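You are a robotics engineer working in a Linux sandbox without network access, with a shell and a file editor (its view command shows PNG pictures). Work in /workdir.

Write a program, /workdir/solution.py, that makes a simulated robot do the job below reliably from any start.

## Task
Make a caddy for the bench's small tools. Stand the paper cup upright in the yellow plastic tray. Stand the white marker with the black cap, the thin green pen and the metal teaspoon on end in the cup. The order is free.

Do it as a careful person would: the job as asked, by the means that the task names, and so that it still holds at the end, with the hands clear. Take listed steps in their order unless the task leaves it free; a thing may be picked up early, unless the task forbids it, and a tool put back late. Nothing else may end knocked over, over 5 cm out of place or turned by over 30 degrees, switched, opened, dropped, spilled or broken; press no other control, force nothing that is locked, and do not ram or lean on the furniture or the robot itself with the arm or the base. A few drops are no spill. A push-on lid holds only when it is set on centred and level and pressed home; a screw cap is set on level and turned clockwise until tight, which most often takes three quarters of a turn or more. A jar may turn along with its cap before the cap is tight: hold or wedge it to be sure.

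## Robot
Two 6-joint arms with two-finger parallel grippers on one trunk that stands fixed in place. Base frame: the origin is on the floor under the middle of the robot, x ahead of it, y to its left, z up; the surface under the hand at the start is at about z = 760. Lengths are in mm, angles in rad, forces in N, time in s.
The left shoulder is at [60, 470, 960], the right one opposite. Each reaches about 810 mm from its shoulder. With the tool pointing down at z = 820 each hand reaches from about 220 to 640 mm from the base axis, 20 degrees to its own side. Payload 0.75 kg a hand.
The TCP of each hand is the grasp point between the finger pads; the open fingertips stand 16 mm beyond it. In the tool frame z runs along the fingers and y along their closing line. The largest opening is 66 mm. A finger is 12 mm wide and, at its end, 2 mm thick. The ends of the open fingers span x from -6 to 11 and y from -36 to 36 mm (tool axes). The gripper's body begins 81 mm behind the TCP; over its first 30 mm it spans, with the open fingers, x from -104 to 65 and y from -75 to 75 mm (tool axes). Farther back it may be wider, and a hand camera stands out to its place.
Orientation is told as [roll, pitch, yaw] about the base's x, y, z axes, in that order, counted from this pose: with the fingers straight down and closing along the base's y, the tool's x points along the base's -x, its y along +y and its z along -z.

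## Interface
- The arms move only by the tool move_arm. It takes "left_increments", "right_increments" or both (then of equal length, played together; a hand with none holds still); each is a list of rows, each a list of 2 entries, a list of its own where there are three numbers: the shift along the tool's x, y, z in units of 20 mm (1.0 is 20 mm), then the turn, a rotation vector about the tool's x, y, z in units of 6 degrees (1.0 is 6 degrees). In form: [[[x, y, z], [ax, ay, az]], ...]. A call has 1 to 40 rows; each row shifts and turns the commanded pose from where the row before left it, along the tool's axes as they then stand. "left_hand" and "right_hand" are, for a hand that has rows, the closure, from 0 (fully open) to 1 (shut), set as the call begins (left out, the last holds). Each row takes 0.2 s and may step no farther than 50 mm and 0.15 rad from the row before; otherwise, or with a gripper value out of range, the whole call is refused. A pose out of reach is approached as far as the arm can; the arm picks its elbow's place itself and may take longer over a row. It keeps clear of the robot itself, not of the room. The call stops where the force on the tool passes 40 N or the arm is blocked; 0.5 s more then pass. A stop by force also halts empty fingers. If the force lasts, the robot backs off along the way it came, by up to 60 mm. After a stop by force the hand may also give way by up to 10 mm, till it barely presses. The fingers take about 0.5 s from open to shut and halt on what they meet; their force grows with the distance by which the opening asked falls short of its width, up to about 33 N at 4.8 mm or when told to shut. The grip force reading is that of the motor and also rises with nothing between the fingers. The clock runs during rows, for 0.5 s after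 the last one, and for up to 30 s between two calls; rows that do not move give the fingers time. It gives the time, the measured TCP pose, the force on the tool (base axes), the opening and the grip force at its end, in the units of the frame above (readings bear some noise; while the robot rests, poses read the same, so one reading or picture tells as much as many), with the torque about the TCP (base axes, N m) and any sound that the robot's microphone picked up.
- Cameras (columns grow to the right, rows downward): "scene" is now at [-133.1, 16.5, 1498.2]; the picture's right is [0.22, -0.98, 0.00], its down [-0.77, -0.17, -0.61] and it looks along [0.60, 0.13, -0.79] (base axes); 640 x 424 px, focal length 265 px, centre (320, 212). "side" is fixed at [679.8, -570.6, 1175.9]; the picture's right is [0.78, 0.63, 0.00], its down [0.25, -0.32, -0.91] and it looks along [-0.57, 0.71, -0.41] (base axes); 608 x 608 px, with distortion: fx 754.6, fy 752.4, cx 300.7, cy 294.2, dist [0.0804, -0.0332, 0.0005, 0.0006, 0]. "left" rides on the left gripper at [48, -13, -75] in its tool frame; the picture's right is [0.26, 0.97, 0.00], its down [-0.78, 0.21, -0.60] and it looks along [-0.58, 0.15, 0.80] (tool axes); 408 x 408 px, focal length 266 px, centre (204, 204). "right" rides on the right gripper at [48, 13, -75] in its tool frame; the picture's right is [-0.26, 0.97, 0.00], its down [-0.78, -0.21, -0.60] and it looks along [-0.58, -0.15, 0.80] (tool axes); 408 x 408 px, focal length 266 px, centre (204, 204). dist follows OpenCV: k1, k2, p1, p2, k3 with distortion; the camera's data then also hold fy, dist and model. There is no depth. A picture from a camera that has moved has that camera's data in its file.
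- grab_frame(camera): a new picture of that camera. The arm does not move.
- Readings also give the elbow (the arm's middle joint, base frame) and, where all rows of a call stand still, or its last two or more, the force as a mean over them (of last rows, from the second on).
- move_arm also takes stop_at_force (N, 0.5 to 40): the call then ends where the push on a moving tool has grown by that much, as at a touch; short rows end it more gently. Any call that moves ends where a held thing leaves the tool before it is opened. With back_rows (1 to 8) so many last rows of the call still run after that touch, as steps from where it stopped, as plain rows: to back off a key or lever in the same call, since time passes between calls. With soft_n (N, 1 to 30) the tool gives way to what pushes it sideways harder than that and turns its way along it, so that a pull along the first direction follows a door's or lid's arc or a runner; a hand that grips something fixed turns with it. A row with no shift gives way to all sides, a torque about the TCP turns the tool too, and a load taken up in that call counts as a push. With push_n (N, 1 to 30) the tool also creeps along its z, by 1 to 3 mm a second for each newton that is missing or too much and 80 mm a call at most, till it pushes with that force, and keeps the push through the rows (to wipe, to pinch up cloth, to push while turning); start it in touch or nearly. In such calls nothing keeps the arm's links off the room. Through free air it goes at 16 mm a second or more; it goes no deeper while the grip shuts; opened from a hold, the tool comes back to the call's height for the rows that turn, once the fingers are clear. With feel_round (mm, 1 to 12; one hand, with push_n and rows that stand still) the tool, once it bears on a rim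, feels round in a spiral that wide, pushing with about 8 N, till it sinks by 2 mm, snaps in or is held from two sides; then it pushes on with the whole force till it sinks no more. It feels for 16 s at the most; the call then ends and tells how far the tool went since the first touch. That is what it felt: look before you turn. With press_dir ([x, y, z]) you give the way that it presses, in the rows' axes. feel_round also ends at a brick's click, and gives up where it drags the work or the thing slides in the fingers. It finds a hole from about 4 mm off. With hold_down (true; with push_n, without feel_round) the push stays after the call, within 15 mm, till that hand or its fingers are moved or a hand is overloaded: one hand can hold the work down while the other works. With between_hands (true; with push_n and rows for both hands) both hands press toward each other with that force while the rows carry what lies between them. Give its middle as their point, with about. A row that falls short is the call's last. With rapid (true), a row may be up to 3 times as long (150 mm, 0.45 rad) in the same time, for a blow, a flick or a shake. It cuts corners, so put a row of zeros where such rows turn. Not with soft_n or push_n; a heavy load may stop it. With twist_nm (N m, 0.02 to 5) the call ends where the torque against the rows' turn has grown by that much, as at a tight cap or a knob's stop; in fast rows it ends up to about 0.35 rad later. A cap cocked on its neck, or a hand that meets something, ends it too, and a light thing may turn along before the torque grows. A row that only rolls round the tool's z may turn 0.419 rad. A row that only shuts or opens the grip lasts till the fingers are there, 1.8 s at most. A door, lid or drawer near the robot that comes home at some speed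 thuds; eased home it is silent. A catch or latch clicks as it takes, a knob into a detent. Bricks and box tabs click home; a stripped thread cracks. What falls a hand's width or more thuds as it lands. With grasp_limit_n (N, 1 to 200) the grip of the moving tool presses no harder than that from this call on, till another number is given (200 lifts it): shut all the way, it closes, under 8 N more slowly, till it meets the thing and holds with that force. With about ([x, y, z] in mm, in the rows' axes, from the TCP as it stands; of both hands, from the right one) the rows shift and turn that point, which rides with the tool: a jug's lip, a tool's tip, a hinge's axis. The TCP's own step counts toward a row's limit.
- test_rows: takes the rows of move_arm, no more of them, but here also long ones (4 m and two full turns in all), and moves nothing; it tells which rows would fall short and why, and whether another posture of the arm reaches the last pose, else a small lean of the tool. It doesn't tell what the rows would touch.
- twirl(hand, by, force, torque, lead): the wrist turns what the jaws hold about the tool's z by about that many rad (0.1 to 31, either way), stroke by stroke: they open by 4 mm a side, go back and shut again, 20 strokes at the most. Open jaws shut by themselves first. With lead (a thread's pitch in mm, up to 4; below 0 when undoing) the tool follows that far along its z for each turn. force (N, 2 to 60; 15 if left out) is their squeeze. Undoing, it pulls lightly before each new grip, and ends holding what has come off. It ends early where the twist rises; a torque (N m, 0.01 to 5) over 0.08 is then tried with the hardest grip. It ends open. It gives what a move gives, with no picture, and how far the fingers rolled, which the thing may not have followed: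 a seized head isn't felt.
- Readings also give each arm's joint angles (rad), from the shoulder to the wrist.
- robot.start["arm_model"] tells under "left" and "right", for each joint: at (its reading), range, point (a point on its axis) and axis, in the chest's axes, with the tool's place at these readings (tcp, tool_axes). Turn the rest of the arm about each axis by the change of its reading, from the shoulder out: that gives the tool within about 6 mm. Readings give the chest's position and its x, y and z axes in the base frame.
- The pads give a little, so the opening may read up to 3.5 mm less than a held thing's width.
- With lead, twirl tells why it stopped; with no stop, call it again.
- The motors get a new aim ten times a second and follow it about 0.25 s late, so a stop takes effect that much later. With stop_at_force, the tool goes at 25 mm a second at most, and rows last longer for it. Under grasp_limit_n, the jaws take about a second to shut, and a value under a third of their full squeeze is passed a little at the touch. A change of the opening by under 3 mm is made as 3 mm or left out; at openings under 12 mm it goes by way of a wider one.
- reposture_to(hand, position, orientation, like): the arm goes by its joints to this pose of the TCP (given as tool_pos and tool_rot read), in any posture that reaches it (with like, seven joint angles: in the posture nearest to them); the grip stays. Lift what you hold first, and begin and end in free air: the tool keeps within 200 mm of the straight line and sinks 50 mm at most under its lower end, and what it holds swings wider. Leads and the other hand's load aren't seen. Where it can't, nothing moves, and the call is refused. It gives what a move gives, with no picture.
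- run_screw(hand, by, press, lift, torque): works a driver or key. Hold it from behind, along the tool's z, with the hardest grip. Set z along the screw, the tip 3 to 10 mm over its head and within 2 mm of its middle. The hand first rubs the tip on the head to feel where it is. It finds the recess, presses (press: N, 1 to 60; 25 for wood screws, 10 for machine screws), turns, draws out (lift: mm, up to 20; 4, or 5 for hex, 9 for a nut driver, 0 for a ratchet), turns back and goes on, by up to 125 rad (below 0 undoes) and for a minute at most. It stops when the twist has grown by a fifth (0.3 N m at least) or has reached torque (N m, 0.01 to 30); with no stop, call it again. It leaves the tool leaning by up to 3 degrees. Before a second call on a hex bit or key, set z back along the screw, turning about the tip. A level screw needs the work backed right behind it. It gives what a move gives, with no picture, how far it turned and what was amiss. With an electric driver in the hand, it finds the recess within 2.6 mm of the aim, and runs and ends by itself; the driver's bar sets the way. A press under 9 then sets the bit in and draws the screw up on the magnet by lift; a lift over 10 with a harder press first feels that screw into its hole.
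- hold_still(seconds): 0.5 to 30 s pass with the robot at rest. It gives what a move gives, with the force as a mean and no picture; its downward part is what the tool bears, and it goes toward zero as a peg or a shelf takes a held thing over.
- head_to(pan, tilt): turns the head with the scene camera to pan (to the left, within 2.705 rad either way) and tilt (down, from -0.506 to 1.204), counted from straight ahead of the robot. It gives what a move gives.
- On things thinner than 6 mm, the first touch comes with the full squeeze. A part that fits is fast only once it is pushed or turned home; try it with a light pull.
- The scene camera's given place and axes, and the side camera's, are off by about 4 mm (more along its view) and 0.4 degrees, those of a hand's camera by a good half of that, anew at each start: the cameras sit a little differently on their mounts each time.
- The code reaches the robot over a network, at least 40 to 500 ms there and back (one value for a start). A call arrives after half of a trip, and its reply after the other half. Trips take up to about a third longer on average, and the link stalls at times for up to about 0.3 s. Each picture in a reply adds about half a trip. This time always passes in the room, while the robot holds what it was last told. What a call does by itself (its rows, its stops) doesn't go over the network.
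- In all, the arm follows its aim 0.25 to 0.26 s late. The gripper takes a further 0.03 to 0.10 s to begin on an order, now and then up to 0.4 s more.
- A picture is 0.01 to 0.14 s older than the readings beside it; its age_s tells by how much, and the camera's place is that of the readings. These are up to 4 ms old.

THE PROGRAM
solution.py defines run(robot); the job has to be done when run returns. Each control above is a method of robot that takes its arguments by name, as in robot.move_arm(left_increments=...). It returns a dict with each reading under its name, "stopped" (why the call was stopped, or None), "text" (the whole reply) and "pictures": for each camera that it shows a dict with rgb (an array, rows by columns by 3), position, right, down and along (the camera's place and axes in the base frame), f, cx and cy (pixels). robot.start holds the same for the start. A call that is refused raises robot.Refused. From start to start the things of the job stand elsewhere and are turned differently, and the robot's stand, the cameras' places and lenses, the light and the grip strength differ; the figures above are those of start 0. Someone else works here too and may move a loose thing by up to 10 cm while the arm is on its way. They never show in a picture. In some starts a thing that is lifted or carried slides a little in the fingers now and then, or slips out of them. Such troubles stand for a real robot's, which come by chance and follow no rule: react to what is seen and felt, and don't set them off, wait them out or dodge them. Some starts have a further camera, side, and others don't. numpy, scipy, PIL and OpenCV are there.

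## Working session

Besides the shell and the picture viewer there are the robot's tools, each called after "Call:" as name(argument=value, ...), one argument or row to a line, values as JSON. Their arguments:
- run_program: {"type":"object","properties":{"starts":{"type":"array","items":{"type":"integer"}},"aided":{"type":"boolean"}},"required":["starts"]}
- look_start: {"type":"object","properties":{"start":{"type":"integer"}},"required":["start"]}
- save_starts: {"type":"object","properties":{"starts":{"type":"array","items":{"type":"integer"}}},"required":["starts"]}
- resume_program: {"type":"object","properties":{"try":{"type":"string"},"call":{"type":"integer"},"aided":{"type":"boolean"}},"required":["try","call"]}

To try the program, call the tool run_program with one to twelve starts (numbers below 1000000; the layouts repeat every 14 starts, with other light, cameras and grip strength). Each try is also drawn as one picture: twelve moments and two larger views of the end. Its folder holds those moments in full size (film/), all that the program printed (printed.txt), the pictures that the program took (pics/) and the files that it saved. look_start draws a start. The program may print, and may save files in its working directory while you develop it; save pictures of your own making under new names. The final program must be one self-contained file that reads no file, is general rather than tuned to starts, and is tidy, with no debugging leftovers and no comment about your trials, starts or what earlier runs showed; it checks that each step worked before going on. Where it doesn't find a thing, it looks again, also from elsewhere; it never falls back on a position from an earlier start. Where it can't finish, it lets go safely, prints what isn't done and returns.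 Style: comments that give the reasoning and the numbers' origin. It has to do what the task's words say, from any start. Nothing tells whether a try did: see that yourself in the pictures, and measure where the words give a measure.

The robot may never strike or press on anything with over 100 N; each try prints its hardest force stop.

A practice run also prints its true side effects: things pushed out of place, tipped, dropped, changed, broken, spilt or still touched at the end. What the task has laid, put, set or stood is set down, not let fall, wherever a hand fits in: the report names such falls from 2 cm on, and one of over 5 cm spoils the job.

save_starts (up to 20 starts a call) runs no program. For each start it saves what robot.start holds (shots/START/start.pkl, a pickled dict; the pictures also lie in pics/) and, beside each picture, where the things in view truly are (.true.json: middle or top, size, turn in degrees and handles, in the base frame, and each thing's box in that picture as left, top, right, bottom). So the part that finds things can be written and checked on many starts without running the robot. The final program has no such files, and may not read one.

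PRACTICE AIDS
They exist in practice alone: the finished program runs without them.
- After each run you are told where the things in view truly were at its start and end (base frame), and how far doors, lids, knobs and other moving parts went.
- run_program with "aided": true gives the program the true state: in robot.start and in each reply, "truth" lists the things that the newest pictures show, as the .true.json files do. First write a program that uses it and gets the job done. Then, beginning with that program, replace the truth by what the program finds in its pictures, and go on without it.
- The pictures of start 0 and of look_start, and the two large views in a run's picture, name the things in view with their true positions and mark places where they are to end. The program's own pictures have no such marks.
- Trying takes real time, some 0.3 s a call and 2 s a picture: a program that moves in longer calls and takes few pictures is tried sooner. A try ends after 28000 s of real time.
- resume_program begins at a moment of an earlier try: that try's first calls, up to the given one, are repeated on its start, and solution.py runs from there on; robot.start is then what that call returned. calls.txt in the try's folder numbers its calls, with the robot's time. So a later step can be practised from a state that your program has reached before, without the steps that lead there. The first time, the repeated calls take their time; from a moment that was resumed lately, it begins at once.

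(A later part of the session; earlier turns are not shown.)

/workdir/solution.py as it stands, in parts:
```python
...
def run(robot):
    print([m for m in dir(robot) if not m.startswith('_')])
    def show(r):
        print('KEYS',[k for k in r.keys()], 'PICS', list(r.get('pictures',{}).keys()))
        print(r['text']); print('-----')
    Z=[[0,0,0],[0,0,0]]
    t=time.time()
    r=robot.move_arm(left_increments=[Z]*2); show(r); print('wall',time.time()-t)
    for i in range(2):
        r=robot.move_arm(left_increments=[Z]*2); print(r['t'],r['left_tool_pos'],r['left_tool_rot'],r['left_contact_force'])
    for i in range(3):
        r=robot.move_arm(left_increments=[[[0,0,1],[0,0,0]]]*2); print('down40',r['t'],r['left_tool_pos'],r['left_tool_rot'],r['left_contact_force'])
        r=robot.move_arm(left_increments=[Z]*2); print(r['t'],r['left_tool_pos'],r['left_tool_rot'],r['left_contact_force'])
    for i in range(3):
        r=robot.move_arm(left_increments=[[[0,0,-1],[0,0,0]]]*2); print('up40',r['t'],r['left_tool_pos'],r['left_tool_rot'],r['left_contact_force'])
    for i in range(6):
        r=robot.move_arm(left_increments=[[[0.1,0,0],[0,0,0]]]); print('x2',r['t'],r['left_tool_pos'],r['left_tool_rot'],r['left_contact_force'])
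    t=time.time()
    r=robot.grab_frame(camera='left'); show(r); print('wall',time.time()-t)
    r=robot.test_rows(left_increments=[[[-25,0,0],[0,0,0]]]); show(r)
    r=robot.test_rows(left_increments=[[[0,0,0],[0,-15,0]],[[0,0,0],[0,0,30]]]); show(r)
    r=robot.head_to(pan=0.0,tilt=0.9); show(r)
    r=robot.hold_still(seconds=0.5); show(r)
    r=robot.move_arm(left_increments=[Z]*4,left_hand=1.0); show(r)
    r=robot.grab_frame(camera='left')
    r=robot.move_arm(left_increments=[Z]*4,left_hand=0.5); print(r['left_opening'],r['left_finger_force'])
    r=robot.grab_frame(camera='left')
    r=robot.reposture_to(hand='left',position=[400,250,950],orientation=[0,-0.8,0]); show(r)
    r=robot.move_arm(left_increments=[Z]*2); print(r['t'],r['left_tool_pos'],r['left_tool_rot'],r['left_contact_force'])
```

```bash
cd /workdir/runs/003_start0; ls . pics film; grep -v -E "^(right_|chest|left_elbow|left_moment|head)" printed.txt | cut -c1-400 | head -110; cat calls.txt | cut -c1-200 | head -8
```

```text
.:
calls.txt
film
film.png
pics
printed.txt
solution.py

film:
00_0s.png
01_5s.png
02_5s.png
03_11s.png
04_11s.png
05_16s.png
06_16s.png
07_23s.png
08_23s.png
09_28s.png
10_28s.png
11_28s.png

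pics:
000_left.json
000_left.png
000_right.json
000_right.png
000_scene.json
000_scene.png
000_side.json
000_side.png
022_left.json
022_left.png
029_left.json
029_left.png
031_left.json
031_left.png
['Refused', 'start']
KEYS ['stopped', 'text', 't', 'left_tool_pos', 'left_tool_rot', 'left_contact_force', 'left_mean force', 'left_moment', 'left_opening', 'left_finger_force', 'left_joint angles', 'left_elbow', 'right_tool_pos', 'right_tool_rot', 'right_contact_force', 'right_mean force', 'right_moment', 'right_opening', 'right_finger_force', 'right_joint angles', 'right_elbow', "left joints allow a turn about the t
t: 1.0
left_tool_pos: [333.7, 119.6, 1041.1]
left_tool_rot: [0.01, 0.009, -0.002]
left_contact_force: [-4.5, 4.5, -3.4]
left_mean force: [-3.7, 4.77, -3.27]
left_opening: 66.0
left_finger_force: 0.2
left_joint angles: [0.908, 0.309, 0.0, 1.22, 0.0, 1.628, 0.906]
left joints allow a turn about the tool's z of: [3.84, -2.094]
-----
wall 1.0438964366912842
2.1 [333.7, 119.6, 1041.2] [0.01, 0.009, -0.002] [-2.8, 5.5, -2.5]
3.2 [333.7, 119.6, 1041.2] [0.01, 0.009, -0.002] [-3.8, 5.0, -4.0]
down40 4.2 [333.6, 119.6, 1004.5] [0.012, 0.009, -0.002] [6.1, -9.3, 6.6]
5.3 [333.2, 119.7, 1003.3] [0.012, 0.009, -0.002] [6.4, -7.3, 6.7]
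down40 6.4 [332.9, 120.2, 970.7] [0.0, 0.0, -0.002] [2.9, -3.4, 7.7]
7.5 [332.8, 120.3, 970.1] [0.0, 0.0, -0.002] [2.0, -3.2, 6.9]
down40 8.5 [333.1, 119.4, 930.6] [0.0, 0.0, -0.002] [3.9, -3.1, 6.6]
9.6 [332.7, 119.8, 929.6] [0.002, 0.0, -0.002] [3.0, -2.4, 6.2]
up40 10.7 [329.9, 123.4, 947.6] [0.037, 0.028, 0.0] [-1.0, 0.8, -9.7]
up40 11.7 [331.8, 121.6, 987.1] [0.037, 0.028, 0.0] [-0.2, 1.6, -9.2]
up40 12.8 [333.0, 120.5, 1027.6] [0.035, 0.026, 0.0] [-1.3, 2.2, -9.9]
x2 13.7 [332.5, 119.8, 1028.8] [0.035, 0.026, 0.0] [4.5, -4.9, -4.1]
x2 14.6 [331.2, 119.0, 1028.9] [0.035, 0.026, -0.002] [6.1, -5.8, -2.5]
x2 15.4 [330.5, 118.5, 1030.7] [0.032, 0.024, -0.002] [9.7, -12.3, 2.5]
x2 16.3 [328.7, 117.6, 1031.9] [0.03, 0.023, -0.002] [14.1, -18.0, 6.4]
x2 17.2 [327.4, 117.4, 1032.0] [0.029, 0.021, -0.002] [15.0, -18.6, 7.0]
x2 18.0 [324.6, 118.0, 1032.2] [0.03, 0.023, -0.003] [14.8, -18.7, 7.2]
KEYS ['stopped', 'text', 'taken', 'truth', 'pictures'] PICS ['left']
taken
-----
wall 0.534928560256958
KEYS ['stopped', 'text', 'left hand would fall short', 'truth', 'pictures'] PICS []
left hand would fall short: row 1 (row 1: the arm is stretched; short by 360.0 mm and 0.0 rad; no clear posture reaches the last pose from here)
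-----
KEYS ['stopped', 'text', 'every row is in reach', 'truth', 'pictures'] PICS []
every row is in reach
-----
KEYS ['stopped', 'text', 't', 'left_tool_pos', 'left_tool_rot', 'left_contact_force', 'left_moment', 'left_opening', 'left_finger_force', 'left_joint angles', 'left_elbow', 'right_tool_pos', 'right_tool_rot', 'right_contact_force', 'right_moment', 'right_opening', 'right_finger_force', 'right_joint angles', 'right_elbow', 'chest position', 'chest axes', 'head pan, tilt', 'truth', 'pictures'] PICS 
t: 19.9
left_tool_pos: [324.3, 118.2, 1032.1]
left_tool_rot: [0.03, 0.023, -0.003]
left_contact_force: [12.5, -17.6, 6.6]
left_opening: 66.0
left_finger_force: 0.0
left_joint angles: [0.927, 0.307, 0.0, 1.25, 0.0, 1.621, 0.922]
-----
KEYS ['stopped', 'text', 't', 'left_tool_pos', 'left_tool_rot', 'left_contact_force', 'left_mean force', 'left_moment', 'left_opening', 'left_finger_force', 'left_joint angles', 'left_elbow', 'right_tool_pos', 'right_tool_rot', 'right_contact_force', 'right_mean force', 'right_moment', 'right_opening', 'right_finger_force', 'right_joint angles', 'right_elbow', 'chest position', 'chest axes', 'head
t: 21.1
left_tool_pos: [324.1, 118.2, 1032.2]
left_tool_rot: [0.03, 0.023, -0.003]
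left_contact_force: [11.2, -15.1, 6.0]
left_mean force: [12.59, -15.7, 5.61]
left_opening: 66.0
left_finger_force: 0.0
left_joint angles: [0.927, 0.307, 0.0, 1.251, 0.0, 1.621, 0.922]
-----
KEYS ['stopped', 'text', 't', 'left_tool_pos', 'left_tool_rot', 'left_contact_force', 'left_mean force', 'left_moment', 'left_opening', 'left_finger_force', 'left_joint angles', 'left_elbow', 'right_tool_pos', 'right_tool_rot', 'right_contact_force', 'right_mean force', 'right_moment', 'right_opening', 'right_finger_force', 'right_joint angles', 'right_elbow', "left joints allow a turn about the t
t: 22.9
left_tool_pos: [324.2, 118.0, 1032.0]
left_tool_rot: [0.028, 0.021, -0.004]
left_contact_force: [13.6, -16.6, 5.9]
left_mean force: [13.76, -17.2, 6.51]
left_opening: 0.0
left_finger_force: 25.7
left_joint angles: [0.927, 0.305, 0.0, 1.253, 0.0, 1.618, 0.922]
left joints allow a turn about the tool's z of: [3.84, -2.094]
-----
33.0 0.0
KEYS ['stopped', 'text', 't', 'left_tool_pos', 'left_tool_rot', 'left_contact_force', 'left_moment', 'left_opening', 'left_finger_force', 'left_joint angles', 'left_elbow', 'right_tool_pos', 'right_tool_rot', 'right_contact_force', 'right_moment', 'right_opening', 'right_finger_force', 'right_joint angles', 'right_elbow', 'chest position', 'chest axes', 'head pan, tilt', 'truth', 'pictures'] PICS 
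t: 27.1
left_tool_pos: [399.2, 249.5, 938.1]
left_tool_rot: [0.035, -0.777, -0.023]
left_contact_force: [9.4, -12.5, -2.2]
left_opening: 33.0
left_finger_force: 0.1
left_joint angles: [0.845, 0.0, 0.0, 2.213, -1.058, 0.661, 1.618]
-----
28.2 [398.9, 249.7, 937.9] [0.035, -0.777, -0.025] [9.1, -11.8, -2.0]
1 1.0 s move_arm
2 2.1 s move_arm
3 3.2 s move_arm
4 4.2 s move_arm
5 5.3 s move_arm
6 6.4 s move_arm
7 7.5 s move_arm
8 8.5 s move_arm
```

```bash
cd /workdir/runs/003_start0; python3 -c "
import cv2,numpy as np
a=[cv2.imread(f'pics/{n}_left.png') for n in ['022','029','031']]
a=[(255*(x/255.)**0.6).astype('uint8') for x in a]
cv2.imwrite('/workdir/v/a.png',np.hstack(a))
print(cv2.imread('film/09_28s.png').shape, cv2.imread('film.png').shape)
"; cat pics/029_left.json
```

```text
(400, 640, 3) (1000, 1280, 3)
{"position": [278.1, 103.9, 1109.3], "right": [-0.2535, 0.9669, 0.0308], "down": [0.7887, 0.1881, 0.5853], "along": [0.5601, 0.1727, -0.8102], "f": 266.1, "cx": 204.0, "cy": 204.0, "age_s": 0.023}
```

View /workdir/v/a.png

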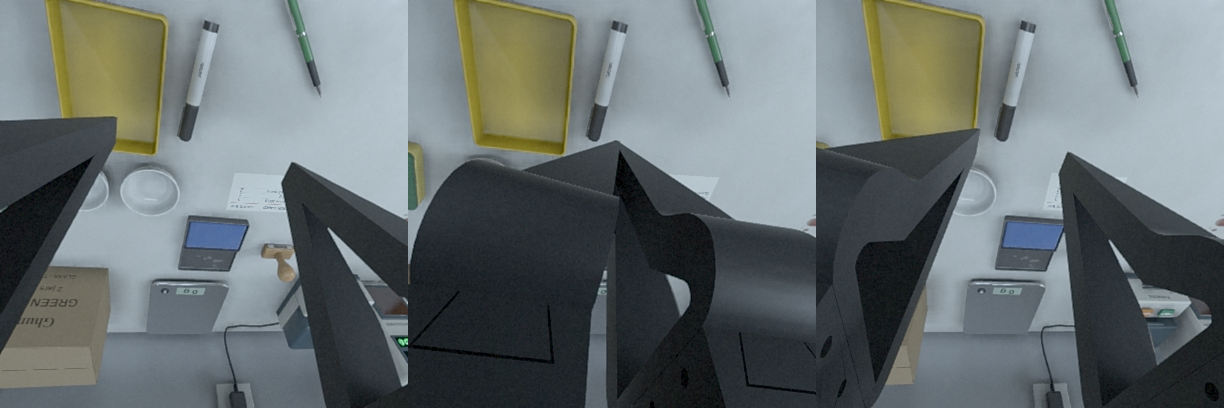

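View /workdir/runs/003_start0/film.png

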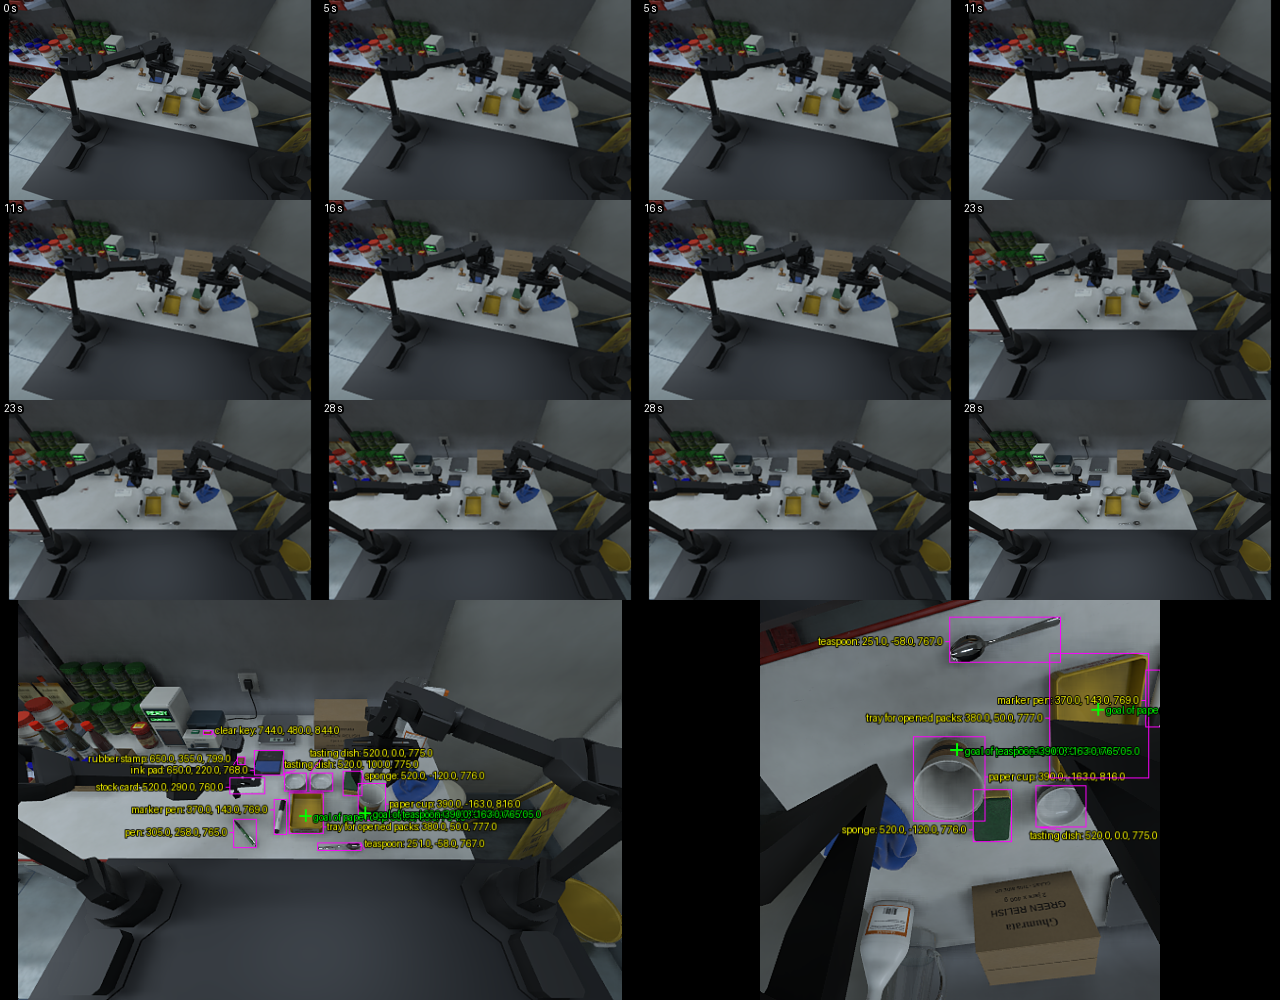

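```bash
cd /workdir; cat > dev/kin0.py <<'EOF'
import numpy as np, pickle
from scipy.spatial.transform import Rotation as Rot
DOWN=np.diag([-1.,1,-1])
def rx(a): c,s=np.cos(a),np.sin(a); return np.array([[1,0,0],[0,c,-s],[0,s,c]])
def ry(a): c,s=np.cos(a),np.sin(a); return np.array([[c,0,s],[0,1,0],[-s,0,c]])
def rz(a): c,s=np.cos(a),np.sin(a); return np.array([[c,-s,0],[s,c,0],[0,0,1]])
def wrap(a): return (a+np.pi)%(2*np.pi)-np.pi
L1=np.hypot(300,59.55); DL=np.arctan2(59.55,300); L2=300.; L3=199.8
class Kin:
    def __init__(s,side):
        s.side=side; s.sg=-1 if side=='left' else 1
        s.sh=np.array([60,-470*s.sg,960.]); s.m=np.array([s.sg,1,1,s.sg,1,s.sg])
    def q_of(s,r): return np.delete(np.array(r[s.side+'_joint angles']),2)*s.m
    def fk(s,q):
        A=rz(q[0]); w=s.sh+A@np.array([L1*np.sin(q[1]+DL)+L2*np.sin(q[1]+q[2]),0,L1*np.cos(q[1]+DL)+L2*np.cos(q[1]+q[2])])
        R=A@ry(q[1]+q[2])@rz(q[3])@ry(q[4])@rz(q[5])
        return w+L3*R[:,2],R
    def ik(s,p,R,near=None):
        w=p-L3*R[:,2]-s.sh; az=np.arctan2(w[1],w[0]); r=np.hypot(w[0],w[1]); d=np.hypot(r,w[2])
        c=(d*d-L1*L1-L2*L2)/(2*L1*L2)
        if abs(c)>1: return None
        e=np.arccos(c); a=np.arctan2(r,w[2])-np.arctan2(L2*np.sin(e),L1+L2*c)
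        M=(rz(az)@ry(a+e)).T@R
        q4=np.arccos(np.clip(M[2,2],-1,1)); q3=np.arctan2(M[1,2],M[0,2]); q5=np.arctan2(M[2,1],-M[2,0])
        S=[np.array([az,a-DL,e+DL,q3,q4,q5]),np.array([az,a-DL,e+DL,wrap(q3+np.pi),-q4,wrap(q5+np.pi)])]
        if near is None: return S[0]
        return min(S,key=lambda q:np.abs(q-near).sum())
def read_pose(r,side):
    return np.array(r[side+'_tool_pos'],float),Rot.from_euler('xyz',r[side+'_tool_rot']).as_matrix()@DOWN
def rpy(R): return Rot.from_matrix(R@DOWN).as_euler('xyz').tolist()
LOG=[]
class Arm(Kin):
    def __init__(s,robot,side):
        super().__init__(side); s.robot=robot; s.r=robot.start; s.cp,s.cR=read_pose(s.r,side); s.cq=s.q_of(s.r)
    def play(s,poses,**kw):
        for i in range(0,len(poses),40):
            rows=[]
            for p,R in poses[i:i+40]:
                rows.append([(s.cR.T@(p-s.cp)/20).tolist(),(Rot.from_matrix(s.cR.T@R).as_rotvec()/np.radians(6)).tolist()])
                s.cp,s.cR=p,R; s.cq=s.ik(p,R,s.cq)
            s.r=s.robot.move_arm(**{s.side+'_increments':rows},**kw)
            LOG.append(dict(side=s.side,cp=s.cp,cR=s.cR,cq=s.cq,r={k:v for k,v in s.r.items() if k not in('pictures','truth')}))
            if s.r['stopped']: print('STOP',s.r['stopped'])
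        return s.r
    def line(s,p,R,step=25,turn=.1,**kw):
        p=np.array(p,float); rv=Rot.from_matrix(s.cR.T@R).as_rotvec()
        n=int(max(1,np.ceil(np.linalg.norm(p-s.cp)/step),np.ceil(np.linalg.norm(rv)/turn)))
        return s.play([(s.cp+(p-s.cp)*k/n,s.cR@Rot.from_rotvec(rv*k/n).as_matrix()) for k in range(1,n+1)]+[(p,R)],**kw)
    def joints(s,q,**kw):
        q0=s.cq; n=int(np.ceil(np.abs(q-q0).sum()/.12))+1
        return s.play([s.fk(q0+(q-q0)*k/n) for k in range(1,n+1)]+[s.fk(q)],**kw)
    def repost(s,p,R,q=None):
        p=np.array(p,float)
        if q is None: q=s.ik(p,R)
        s.r=s.robot.reposture_to(hand=s.side,position=p.tolist(),orientation=rpy(R),like=np.insert(q*s.m,2,0).tolist())
        s.cp,s.cR,s.cq=p,R,q
        LOG.append(dict(side=s.side,cp=s.cp,cR=s.cR,cq=s.cq,repost=1,r={k:v for k,v in s.r.items() if k not in('pictures','truth')}))
    def snap(s,tag,cams=None):
        for c in cams or [s.side]:
            g=s.robot.grab_frame(camera=c)
            LOG.append(dict(side=s.side,tag=tag,cam=c,pic=g['pictures'][c],r={k:v for k,v in s.r.items() if k not in('pictures','truth')},truth=g.get('truth')))
EOF
cat > dev/exp1.py <<'EOF'
def run(robot):
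    D=np.radians
    A={k:Arm(robot,k) for k in('left','right')}
    try:
      for side in('left','right'):
        a=A[side]; o=A['right' if side=='left' else 'left']
        o.repost([330,-400*o.sg,1050],DOWN)
        m=lambda x,y,z:[x,50-a.sg*(y-50),z] if side=='left' else [x,50-(y-50)-40,z]
        a.repost(m(330,120,1000),DOWN); a.snap('v0')
        for i,p in enumerate([(280,120,1000),(280,60,1000),(330,60,1000),(330,120,1000),(330,120,940),(330,120,1000),(330,120,1060),(330,120,1000),(330,220,1000),(330,120,1000)]):
            a.line(m(*p),DOWN); a.snap(f'v{i+1}')
        for y in [40,0,-40,-80,-120,-160,-120,-80,0]:
            yaw=D(y)*-a.sg
            a.line(np.array(m(380,100,1000))-rz(yaw)@[40,0,0],rz(yaw)@DOWN); a.snap(f'yaw{y}')
        az=np.arctan2(50-a.sh[1],380-60)
        for pit in [20,40,55,70,55,40]:
            R=rz(az)@ry(-D(pit))@DOWN
            p=np.array([380,50,780])-(R@[-.2,0,1])*270
            a.line(p,R); a.snap(f'pit{pit}')
        for da in [-30,-60,30,60]:
            R=rz(az+D(da))@ry(-D(40))@DOWN
            p=np.array([380,50,780])-(R@[-.2,0,1])*290
            try: a.repost(p,R); a.snap(f'az{da}')
            except robot.Refused as e: print(e)
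    finally:
        pickle.dump(LOG,open('log.pkl','wb'))
EOF
cat dev/kin0.py dev/exp1.py > solution.py; python3 -c "
import sys; sys.path.insert(0,'dev')
from kin0 import *
d=pickle.load(open('shots/0/start.pkl','rb'))
for s in ['left','right']:
    k=Kin(s); q=k.q_of(d); p,R=k.fk(q); P,RR=read_pose(d,s); print(p-P,np.abs(R-RR).max(),k.ik(P,RR)-q)
"
```

```text
[-0.11412714 -0.08361339 -0.55911356] 0.0021269282150697486 [ 0.00072442 -0.00140777  0.00021765 -0.00090576 -0.00079415  0.00072443]
[-0.53247887  0.34028534  0.29257703] 0.0019733236829763538 [-0.00094791  0.00026079  0.00062945 -0.0012492  -0.00027884  0.0009174 ]
```

Call:
run_program(
  starts=[0,14],
  aided=true,
)

```text
start 0: the program ran to its end; ended at 134 s after 122 calls; force stops 0; side effects: none; picture: runs/004_start0/film.png
truly, at the start (base frame, mm): paper cup middle [390.0, -163.0, 816.0], turned 26.0 degrees; tester tray top [380.0, 50.0, 764.0], turned -90.0 degrees; marker pen middle [370.0, 143.0, 769.0], turned -4.0 degrees; paper cup top [390.0, -163.0, 765.0], turned 26.0 degrees; pen middle [305.0, 258.0, 765.0], turned 42.0 degrees; teaspoon middle [251.0, -58.0, 767.0], turned -89.0 degrees; tray for opened packs middle [380.0, 50.0, 777.0], turned -90.0 degrees; tasting dish middle [520.0, 100.0, 775.0], turned -90.0 degrees; tasting dish middle [520.0, 0.0, 775.0], turned -90.0 degrees; stock card middle [520.0, 290.0, 760.0], turned -87.0 degrees; sponge middle [520.0, -120.0, 776.0]; ink pad middle [650.0, 220.0, 768.0], turned -90.0 degrees
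truly, at the end (base frame, mm): paper cup middle [390.0, -163.0, 816.0], turned 26.0 degrees; tester tray top [380.0, 50.0, 764.0], turned -90.0 degrees; marker pen middle [370.0, 143.0, 769.0], turned -4.0 degrees; paper cup top [390.0, -163.0, 765.0], turned 26.0 degrees; pen middle [305.0, 258.0, 765.0], turned 42.0 degrees; teaspoon middle [251.0, -58.0, 767.0], turned -89.0 degrees; sponge middle [520.0, -120.0, 776.0]; tasting dish middle [520.0, 0.0, 775.0], turned -90.0 degrees; microfibre cloth middle [529.0, -349.0, 773.0], its own corners [[539.0, -280.0, 763.0], [608.0, -376.0, 774.0], [535.0, -463.0, 778.0], [415.0, -302.0, 763.0]], 56% lying open; relish carton front flap middle [772.0, -85.0, 909.0], turned to -0.0 degrees (shut 0.0, open 150.0); tray for opened packs middle [380.0, 50.0, 777.0], turned -90.0 degrees; tasting dish middle [520.0, 100.0, 775.0], turned -90.0 degrees; stock card middle [520.0, 290.0, 760.0], turned -87.0 degrees; relish carton middle [812.0, -85.0, 835.0], turned -90.0 degrees; relish carton back flap middle [852.0, -85.0, 909.0], turned to -0.0 degrees (shut 0.0, open 150.0); spray bottle middle [760.0, -410.0, 895.0], turned 70.0 degrees
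truly, parts that move: relish carton front flap turns from 0 (shut) to 150 (open) degrees: -0 at the start, -0 to -0 on the way, -0 at the end; spray bottle trigger turns from 0 (shut) to 20 (open) degrees: -0 at the start, -0 to -0 on the way, -0 at the end; relish carton back flap turns from 0 (shut) to 150 (open) degrees: -0 at the start, -0 to -0 on the way, -0 at the end

start 14: the program ran to its end; ended at 119 s after 122 calls; force stops 0; side effects: none; picture: runs/004_start14/film.png
truly, at the start (base frame, mm): paper cup middle [390.0, -163.0, 816.0], turned 26.0 degrees; tester tray top [380.0, 50.0, 764.0], turned -90.0 degrees; marker pen middle [370.0, 143.0, 769.0], turned -4.0 degrees; paper cup top [390.0, -163.0, 765.0], turned 26.0 degrees; pen middle [305.0, 258.0, 765.0], turned 42.0 degrees; teaspoon middle [251.0, -58.0, 767.0], turned -89.0 degrees; tray for opened packs middle [380.0, 50.0, 777.0], turned -90.0 degrees; tasting dish middle [520.0, 100.0, 775.0], turned -90.0 degrees; tasting dish middle [520.0, 0.0, 775.0], turned -90.0 degrees; stock card middle [520.0, 290.0, 760.0], turned -87.0 degrees; ink pad middle [650.0, 220.0, 768.0], turned -90.0 degrees; sponge middle [520.0, -120.0, 776.0]; rubber stamp middle [650.0, 355.0, 799.0], turned -90.0 degrees
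truly, at the end (base frame, mm): paper cup middle [390.0, -163.0, 816.0], turned 26.0 degrees; tester tray top [380.0, 50.0, 764.0], turned -90.0 degrees; marker pen middle [370.0, 143.0, 769.0], turned -4.0 degrees; paper cup top [390.0, -163.0, 765.0], turned 26.0 degrees; pen middle [305.0, 258.0, 765.0], turned 42.0 degrees; teaspoon middle [251.0, -58.0, 767.0], turned -89.0 degrees; sponge middle [520.0, -120.0, 776.0]; tasting dish middle [520.0, 0.0, 775.0], turned -90.0 degrees; microfibre cloth middle [529.0, -349.0, 773.0], its own corners [[539.0, -280.0, 763.0], [608.0, -376.0, 774.0], [535.0, -463.0, 778.0], [415.0, -302.0, 763.0]], 56% lying open; relish carton front flap middle [772.0, -85.0, 909.0], turned to -0.0 degrees (shut 0.0, open 150.0); tray for opened packs middle [380.0, 50.0, 777.0], turned -90.0 degrees; tasting dish middle [520.0, 100.0, 775.0], turned -90.0 degrees; stock card middle [520.0, 290.0, 760.0], turned -87.0 degrees; relish carton middle [812.0, -85.0, 835.0], turned -90.0 degrees; relish carton back flap middle [852.0, -85.0, 909.0], turned to -0.0 degrees (shut 0.0, open 150.0); spray bottle middle [760.0, -410.0, 895.0], turned 70.0 degrees
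truly, parts that move: relish carton front flap turns from 0 (shut) to 150 (open) degrees: -0 at the start, -0 to -0 on the way, -0 at the end; spray bottle trigger turns from 0 (shut) to 20 (open) degrees: -0 at the start, -0 to -0 on the way, -0 at the end; relish carton back flap turns from 0 (shut) to 150 (open) degrees: -0 at the start, -0 to -0 on the way, -0 at the end
```

```bash
cd /workdir; ls runs/004_start0; cat runs/004_start0/printed.txt; python3 -c "
import sys; sys.path.insert(0,'dev')
from kin0 import *
import cv2
np.set_printoptions(precision=1,suppress=True,linewidth=200)
L=pickle.load(open('runs/004_start0/log.pkl','rb'))
prev={}
for e in L:
    if 'cq' in e:
        k=Kin(e['side']); p,R=read_pose(e['r'],e['side']); q=k.ik(p,R,e['cq'])
        dq=e['cq']-prev.get(e['side'],e['cq']); prev[e['side']]=e['cq']
        if e['side']=='left': print(e['side'][0],'rp' if 'repost' in e else '  ','err mrad',(q-e['cq'])*1000,'move',np.round(dq*100),'perr',p-e['cp'],e['r'][e['side']+'_contact_force'])
ims=[cv2.resize(e['pic']['rgb'][:,:,::-1],(204,204)) for e in L if 'pic' in e]
ims+=[ims[0]*0]*(60-len(ims))
cv2.imwrite('v/a.png',np.vstack([np.hstack(ims[i*10:i*10+10]) for i in range(3)]))
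"
```

```text
calls.txt
film
film.png
log.pkl
pics
printed.txt
solution.py
l rp err mrad [ 3.6 18.  -1.2  0.7  0.4  5.6] move [0. 0. 0. 0. 0. 0.] perr [ 1.9  0.4 -7.6] [7.8, -8.7, 6.3]
l    err mrad [ 3.7 39.3 -7.1  1.2  5.   5.8] move [-10. -10.  14.   0.  -4. -10.] perr [  2.6  -0.8 -14.2] [11.5, -16.9, 3.6]
l    err mrad [ 4.4  5.5 14.6  1.8 -6.3  6.3] move [ -7.  18. -27.   0.   9.  -7.] perr [ 1.3  2.7 -6.9] [-9.3, 18.6, -7.2]
l    err mrad [-3.1 11.5  6.2  0.7 -3.8 -1.1] move [  9.  10. -16.   0.   6.   9.] perr [-1.2 -0.7 -7.5] [-14.1, 20.8, -7.7]
l    err mrad [-3.8 41.6 -4.2 -0.2  1.8 -3.4] move [  7. -19.  29.   0. -10.   7.] perr [ -0.2  -2.6 -17.2] [12.1, -18.6, 4.0]
l    err mrad [-1.5  5.4 -6.5 -0.4  4.   0.6] move [  0.   4.  14.   0. -18.   0.] perr [ 0.  -1.2 -0.5] [2.4, -4.1, 8.2]
l    err mrad [-1.  38.1 16.3  0.  -5.2 -0.4] move [  0.  -4. -14.   0.  18.  -0.] perr [ -1.4   1.1 -21.6] [-1.1, 1.5, -10.6]
l    err mrad [-0.5 34.  21.4  0.4 -9.   0. ] move [  0.  -0. -20.   0.  20.   0.] perr [  0.5  -0.9 -21.4] [-2.9, 3.4, -10.6]
l    err mrad [-1.5 31.4 -3.   0.8  3.8 -1.4] move [  0.   0.  20.   0. -20.  -0.] perr [  0.2  -1.1 -13. ] [11.0, -13.9, 4.6]
l    err mrad [-5.4 35.4 -6.4 -1.   4.3 -4.9] move [ 17. -25.  34.   0.  -9.  17.] perr [  0.   -3.  -11.2] [11.6, -12.5, 4.9]
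l    err mrad [ 0.1 -3.9 27.9 -0.4 -9.9  2.2] move [-17.  25. -34.   0.   9. -17.] perr [-2.9  3.7 -6.6] [-11.3, 15.6, -6.4]
l    err mrad [ 0.7  5.4 13.2  1.1 -4.5  3.8] move [ -3.  18. -28.   0.  10. -72.] perr [-0.5  1.6 -6.6] [-14.4, 19.6, -7.9]
l    err mrad [-0.7 46.1 -6.4 -1.4  5.2 -4.1] move [  2. -10.  16.   0.  -6.  71.] perr [  0.6  -1.8 -19.5] [14.9, -19.4, 4.2]
l    err mrad [-3.1 46.1 -7.7  0.7  7.4 -8.1] move [ 5. -5.  8.  0. -3. 75.] perr [  0.1  -2.1 -18.5] [15.0, -17.7, 3.5]
l    err mrad [-0.7 24.2  8.8 -0.6  0.8 -6.1] move [ 6.  2. -3.  0.  1. 76.] perr [ -1.3   0.7 -13.6] [-6.4, 5.9, -6.3]
l    err mrad [-1.7  1.7 19.7  1.2 -6.6 -7.2] move [  3.   8. -13.   0.   5.  73.] perr [-2.4  1.6 -6.7] [-9.8, 9.1, -2.8]
l    err mrad [ 3.5  4.7 17.2  2.2 -5.3 -2.9] move [ -1.  11. -19.   0.   7.  69.] perr [ 0.1  3.  -7.5] [-17.2, 16.5, -6.8]
l    err mrad [-0.3 45.1 -3.1 -2.   6.1  3.2] move [  1. -11.  19.   0.  -7. -69.] perr [  0.2  -0.9 -20.6] [17.3, -18.5, 4.1]
l    err mrad [ 2.3 44.  -3.6  1.5  3.1  5.5] move [ -3.  -8.  13.   0.  -5. -73.] perr [  2.   -0.2 -19. ] [16.4, -17.6, 4.5]
l    err mrad [ 2.7 11.  20.9 -1.5 -4.3  7. ] move [ -11.    3.   -5.    0.    2. -151.] perr [ -1.3   3.3 -11.3] [-8.2, 13.0, -6.4]
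l    err mrad [-7.2 33.6 -5.8  7.7  5.3 -8.7] move [  0. -49.  64.  -0. -50.  92.] perr [  0.1  -2.6 -11.2] [9.3, -14.4, 4.4]
l    err mrad [-4.  18.5 -5.2 -3.8 12.8  1.4] move [ -0. -32.  64.   0. -67.  -0.] perr [-1.5 -0.5 -5.4] [7.9, -12.8, 1.4]
l    err mrad [-23.9  -1.8  -7.2 -61.6  12.4  40.5] move [  0.  11.  39.  -0. -77.  -0.] perr [-0.6 -2.1  0.7] [3.0, -0.5, 10.4]
l    err mrad [ -17.2 -686.6   23.8  -16.4  793.5   -1.7] move [   0.  116.    8.    0. -150.    0.] perr [  5.6 -10.   35.3] [1.5, -8.3, 10.1]
l    err mrad [   3.4  -92.8 -175.7  134.4  429.5 -133.2] move [  -0. -116.   -8.   -0.  150.    0.] perr [  9.7 -10.9  20.1] [2.0, -0.2, -14.1]
l    err mrad [   8.8   97.2 -213.3  -10.2  256.3   14.4] move [  0. -11. -39.   0.  77.   0.] perr [ 15.  -16.7  20.4] [-7.5, 9.2, -4.7]
l rp err mrad [-4.5 -0.1 13.5 11.1 -3.9 -6. ] move [ 69.  31. -33. -82.  62. 167.] perr [-4.5  1.1 -5.3] [-12.9, 2.1, -2.4]
l rp err mrad [ -3.2  -0.7  22.8   0.8 -10.8  -0.8] move [  4.  57. -78.  14.  51.  25.] perr [-4.1 -0.4 -6.2] [-19.5, 2.9, -1.9]
l rp err mrad [ 1.9 29.3 -3.5 -9.   5.1  5.2] move [-142.  -57.   78.  151.  -51. -359.] perr [ 0.1  0.6 -9.4] [-0.5, -14.9, 0.7]
l rp err mrad [ 2.4  0.4 21.2  0.8 -8.9  4.6] move [ -4.  57. -78. -14.  51. -25.] perr [ 1.4  3.6 -6. ] [2.2, 18.9, -2.4]
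l rp err mrad [-5.8 26.3 -1.6  6.1 -4.5 -4.1] move [140. -70.  45. -68.   5. 167.] perr [ 3.3 -1.3 -6.9] [13.6, -4.1, 5.9]
```

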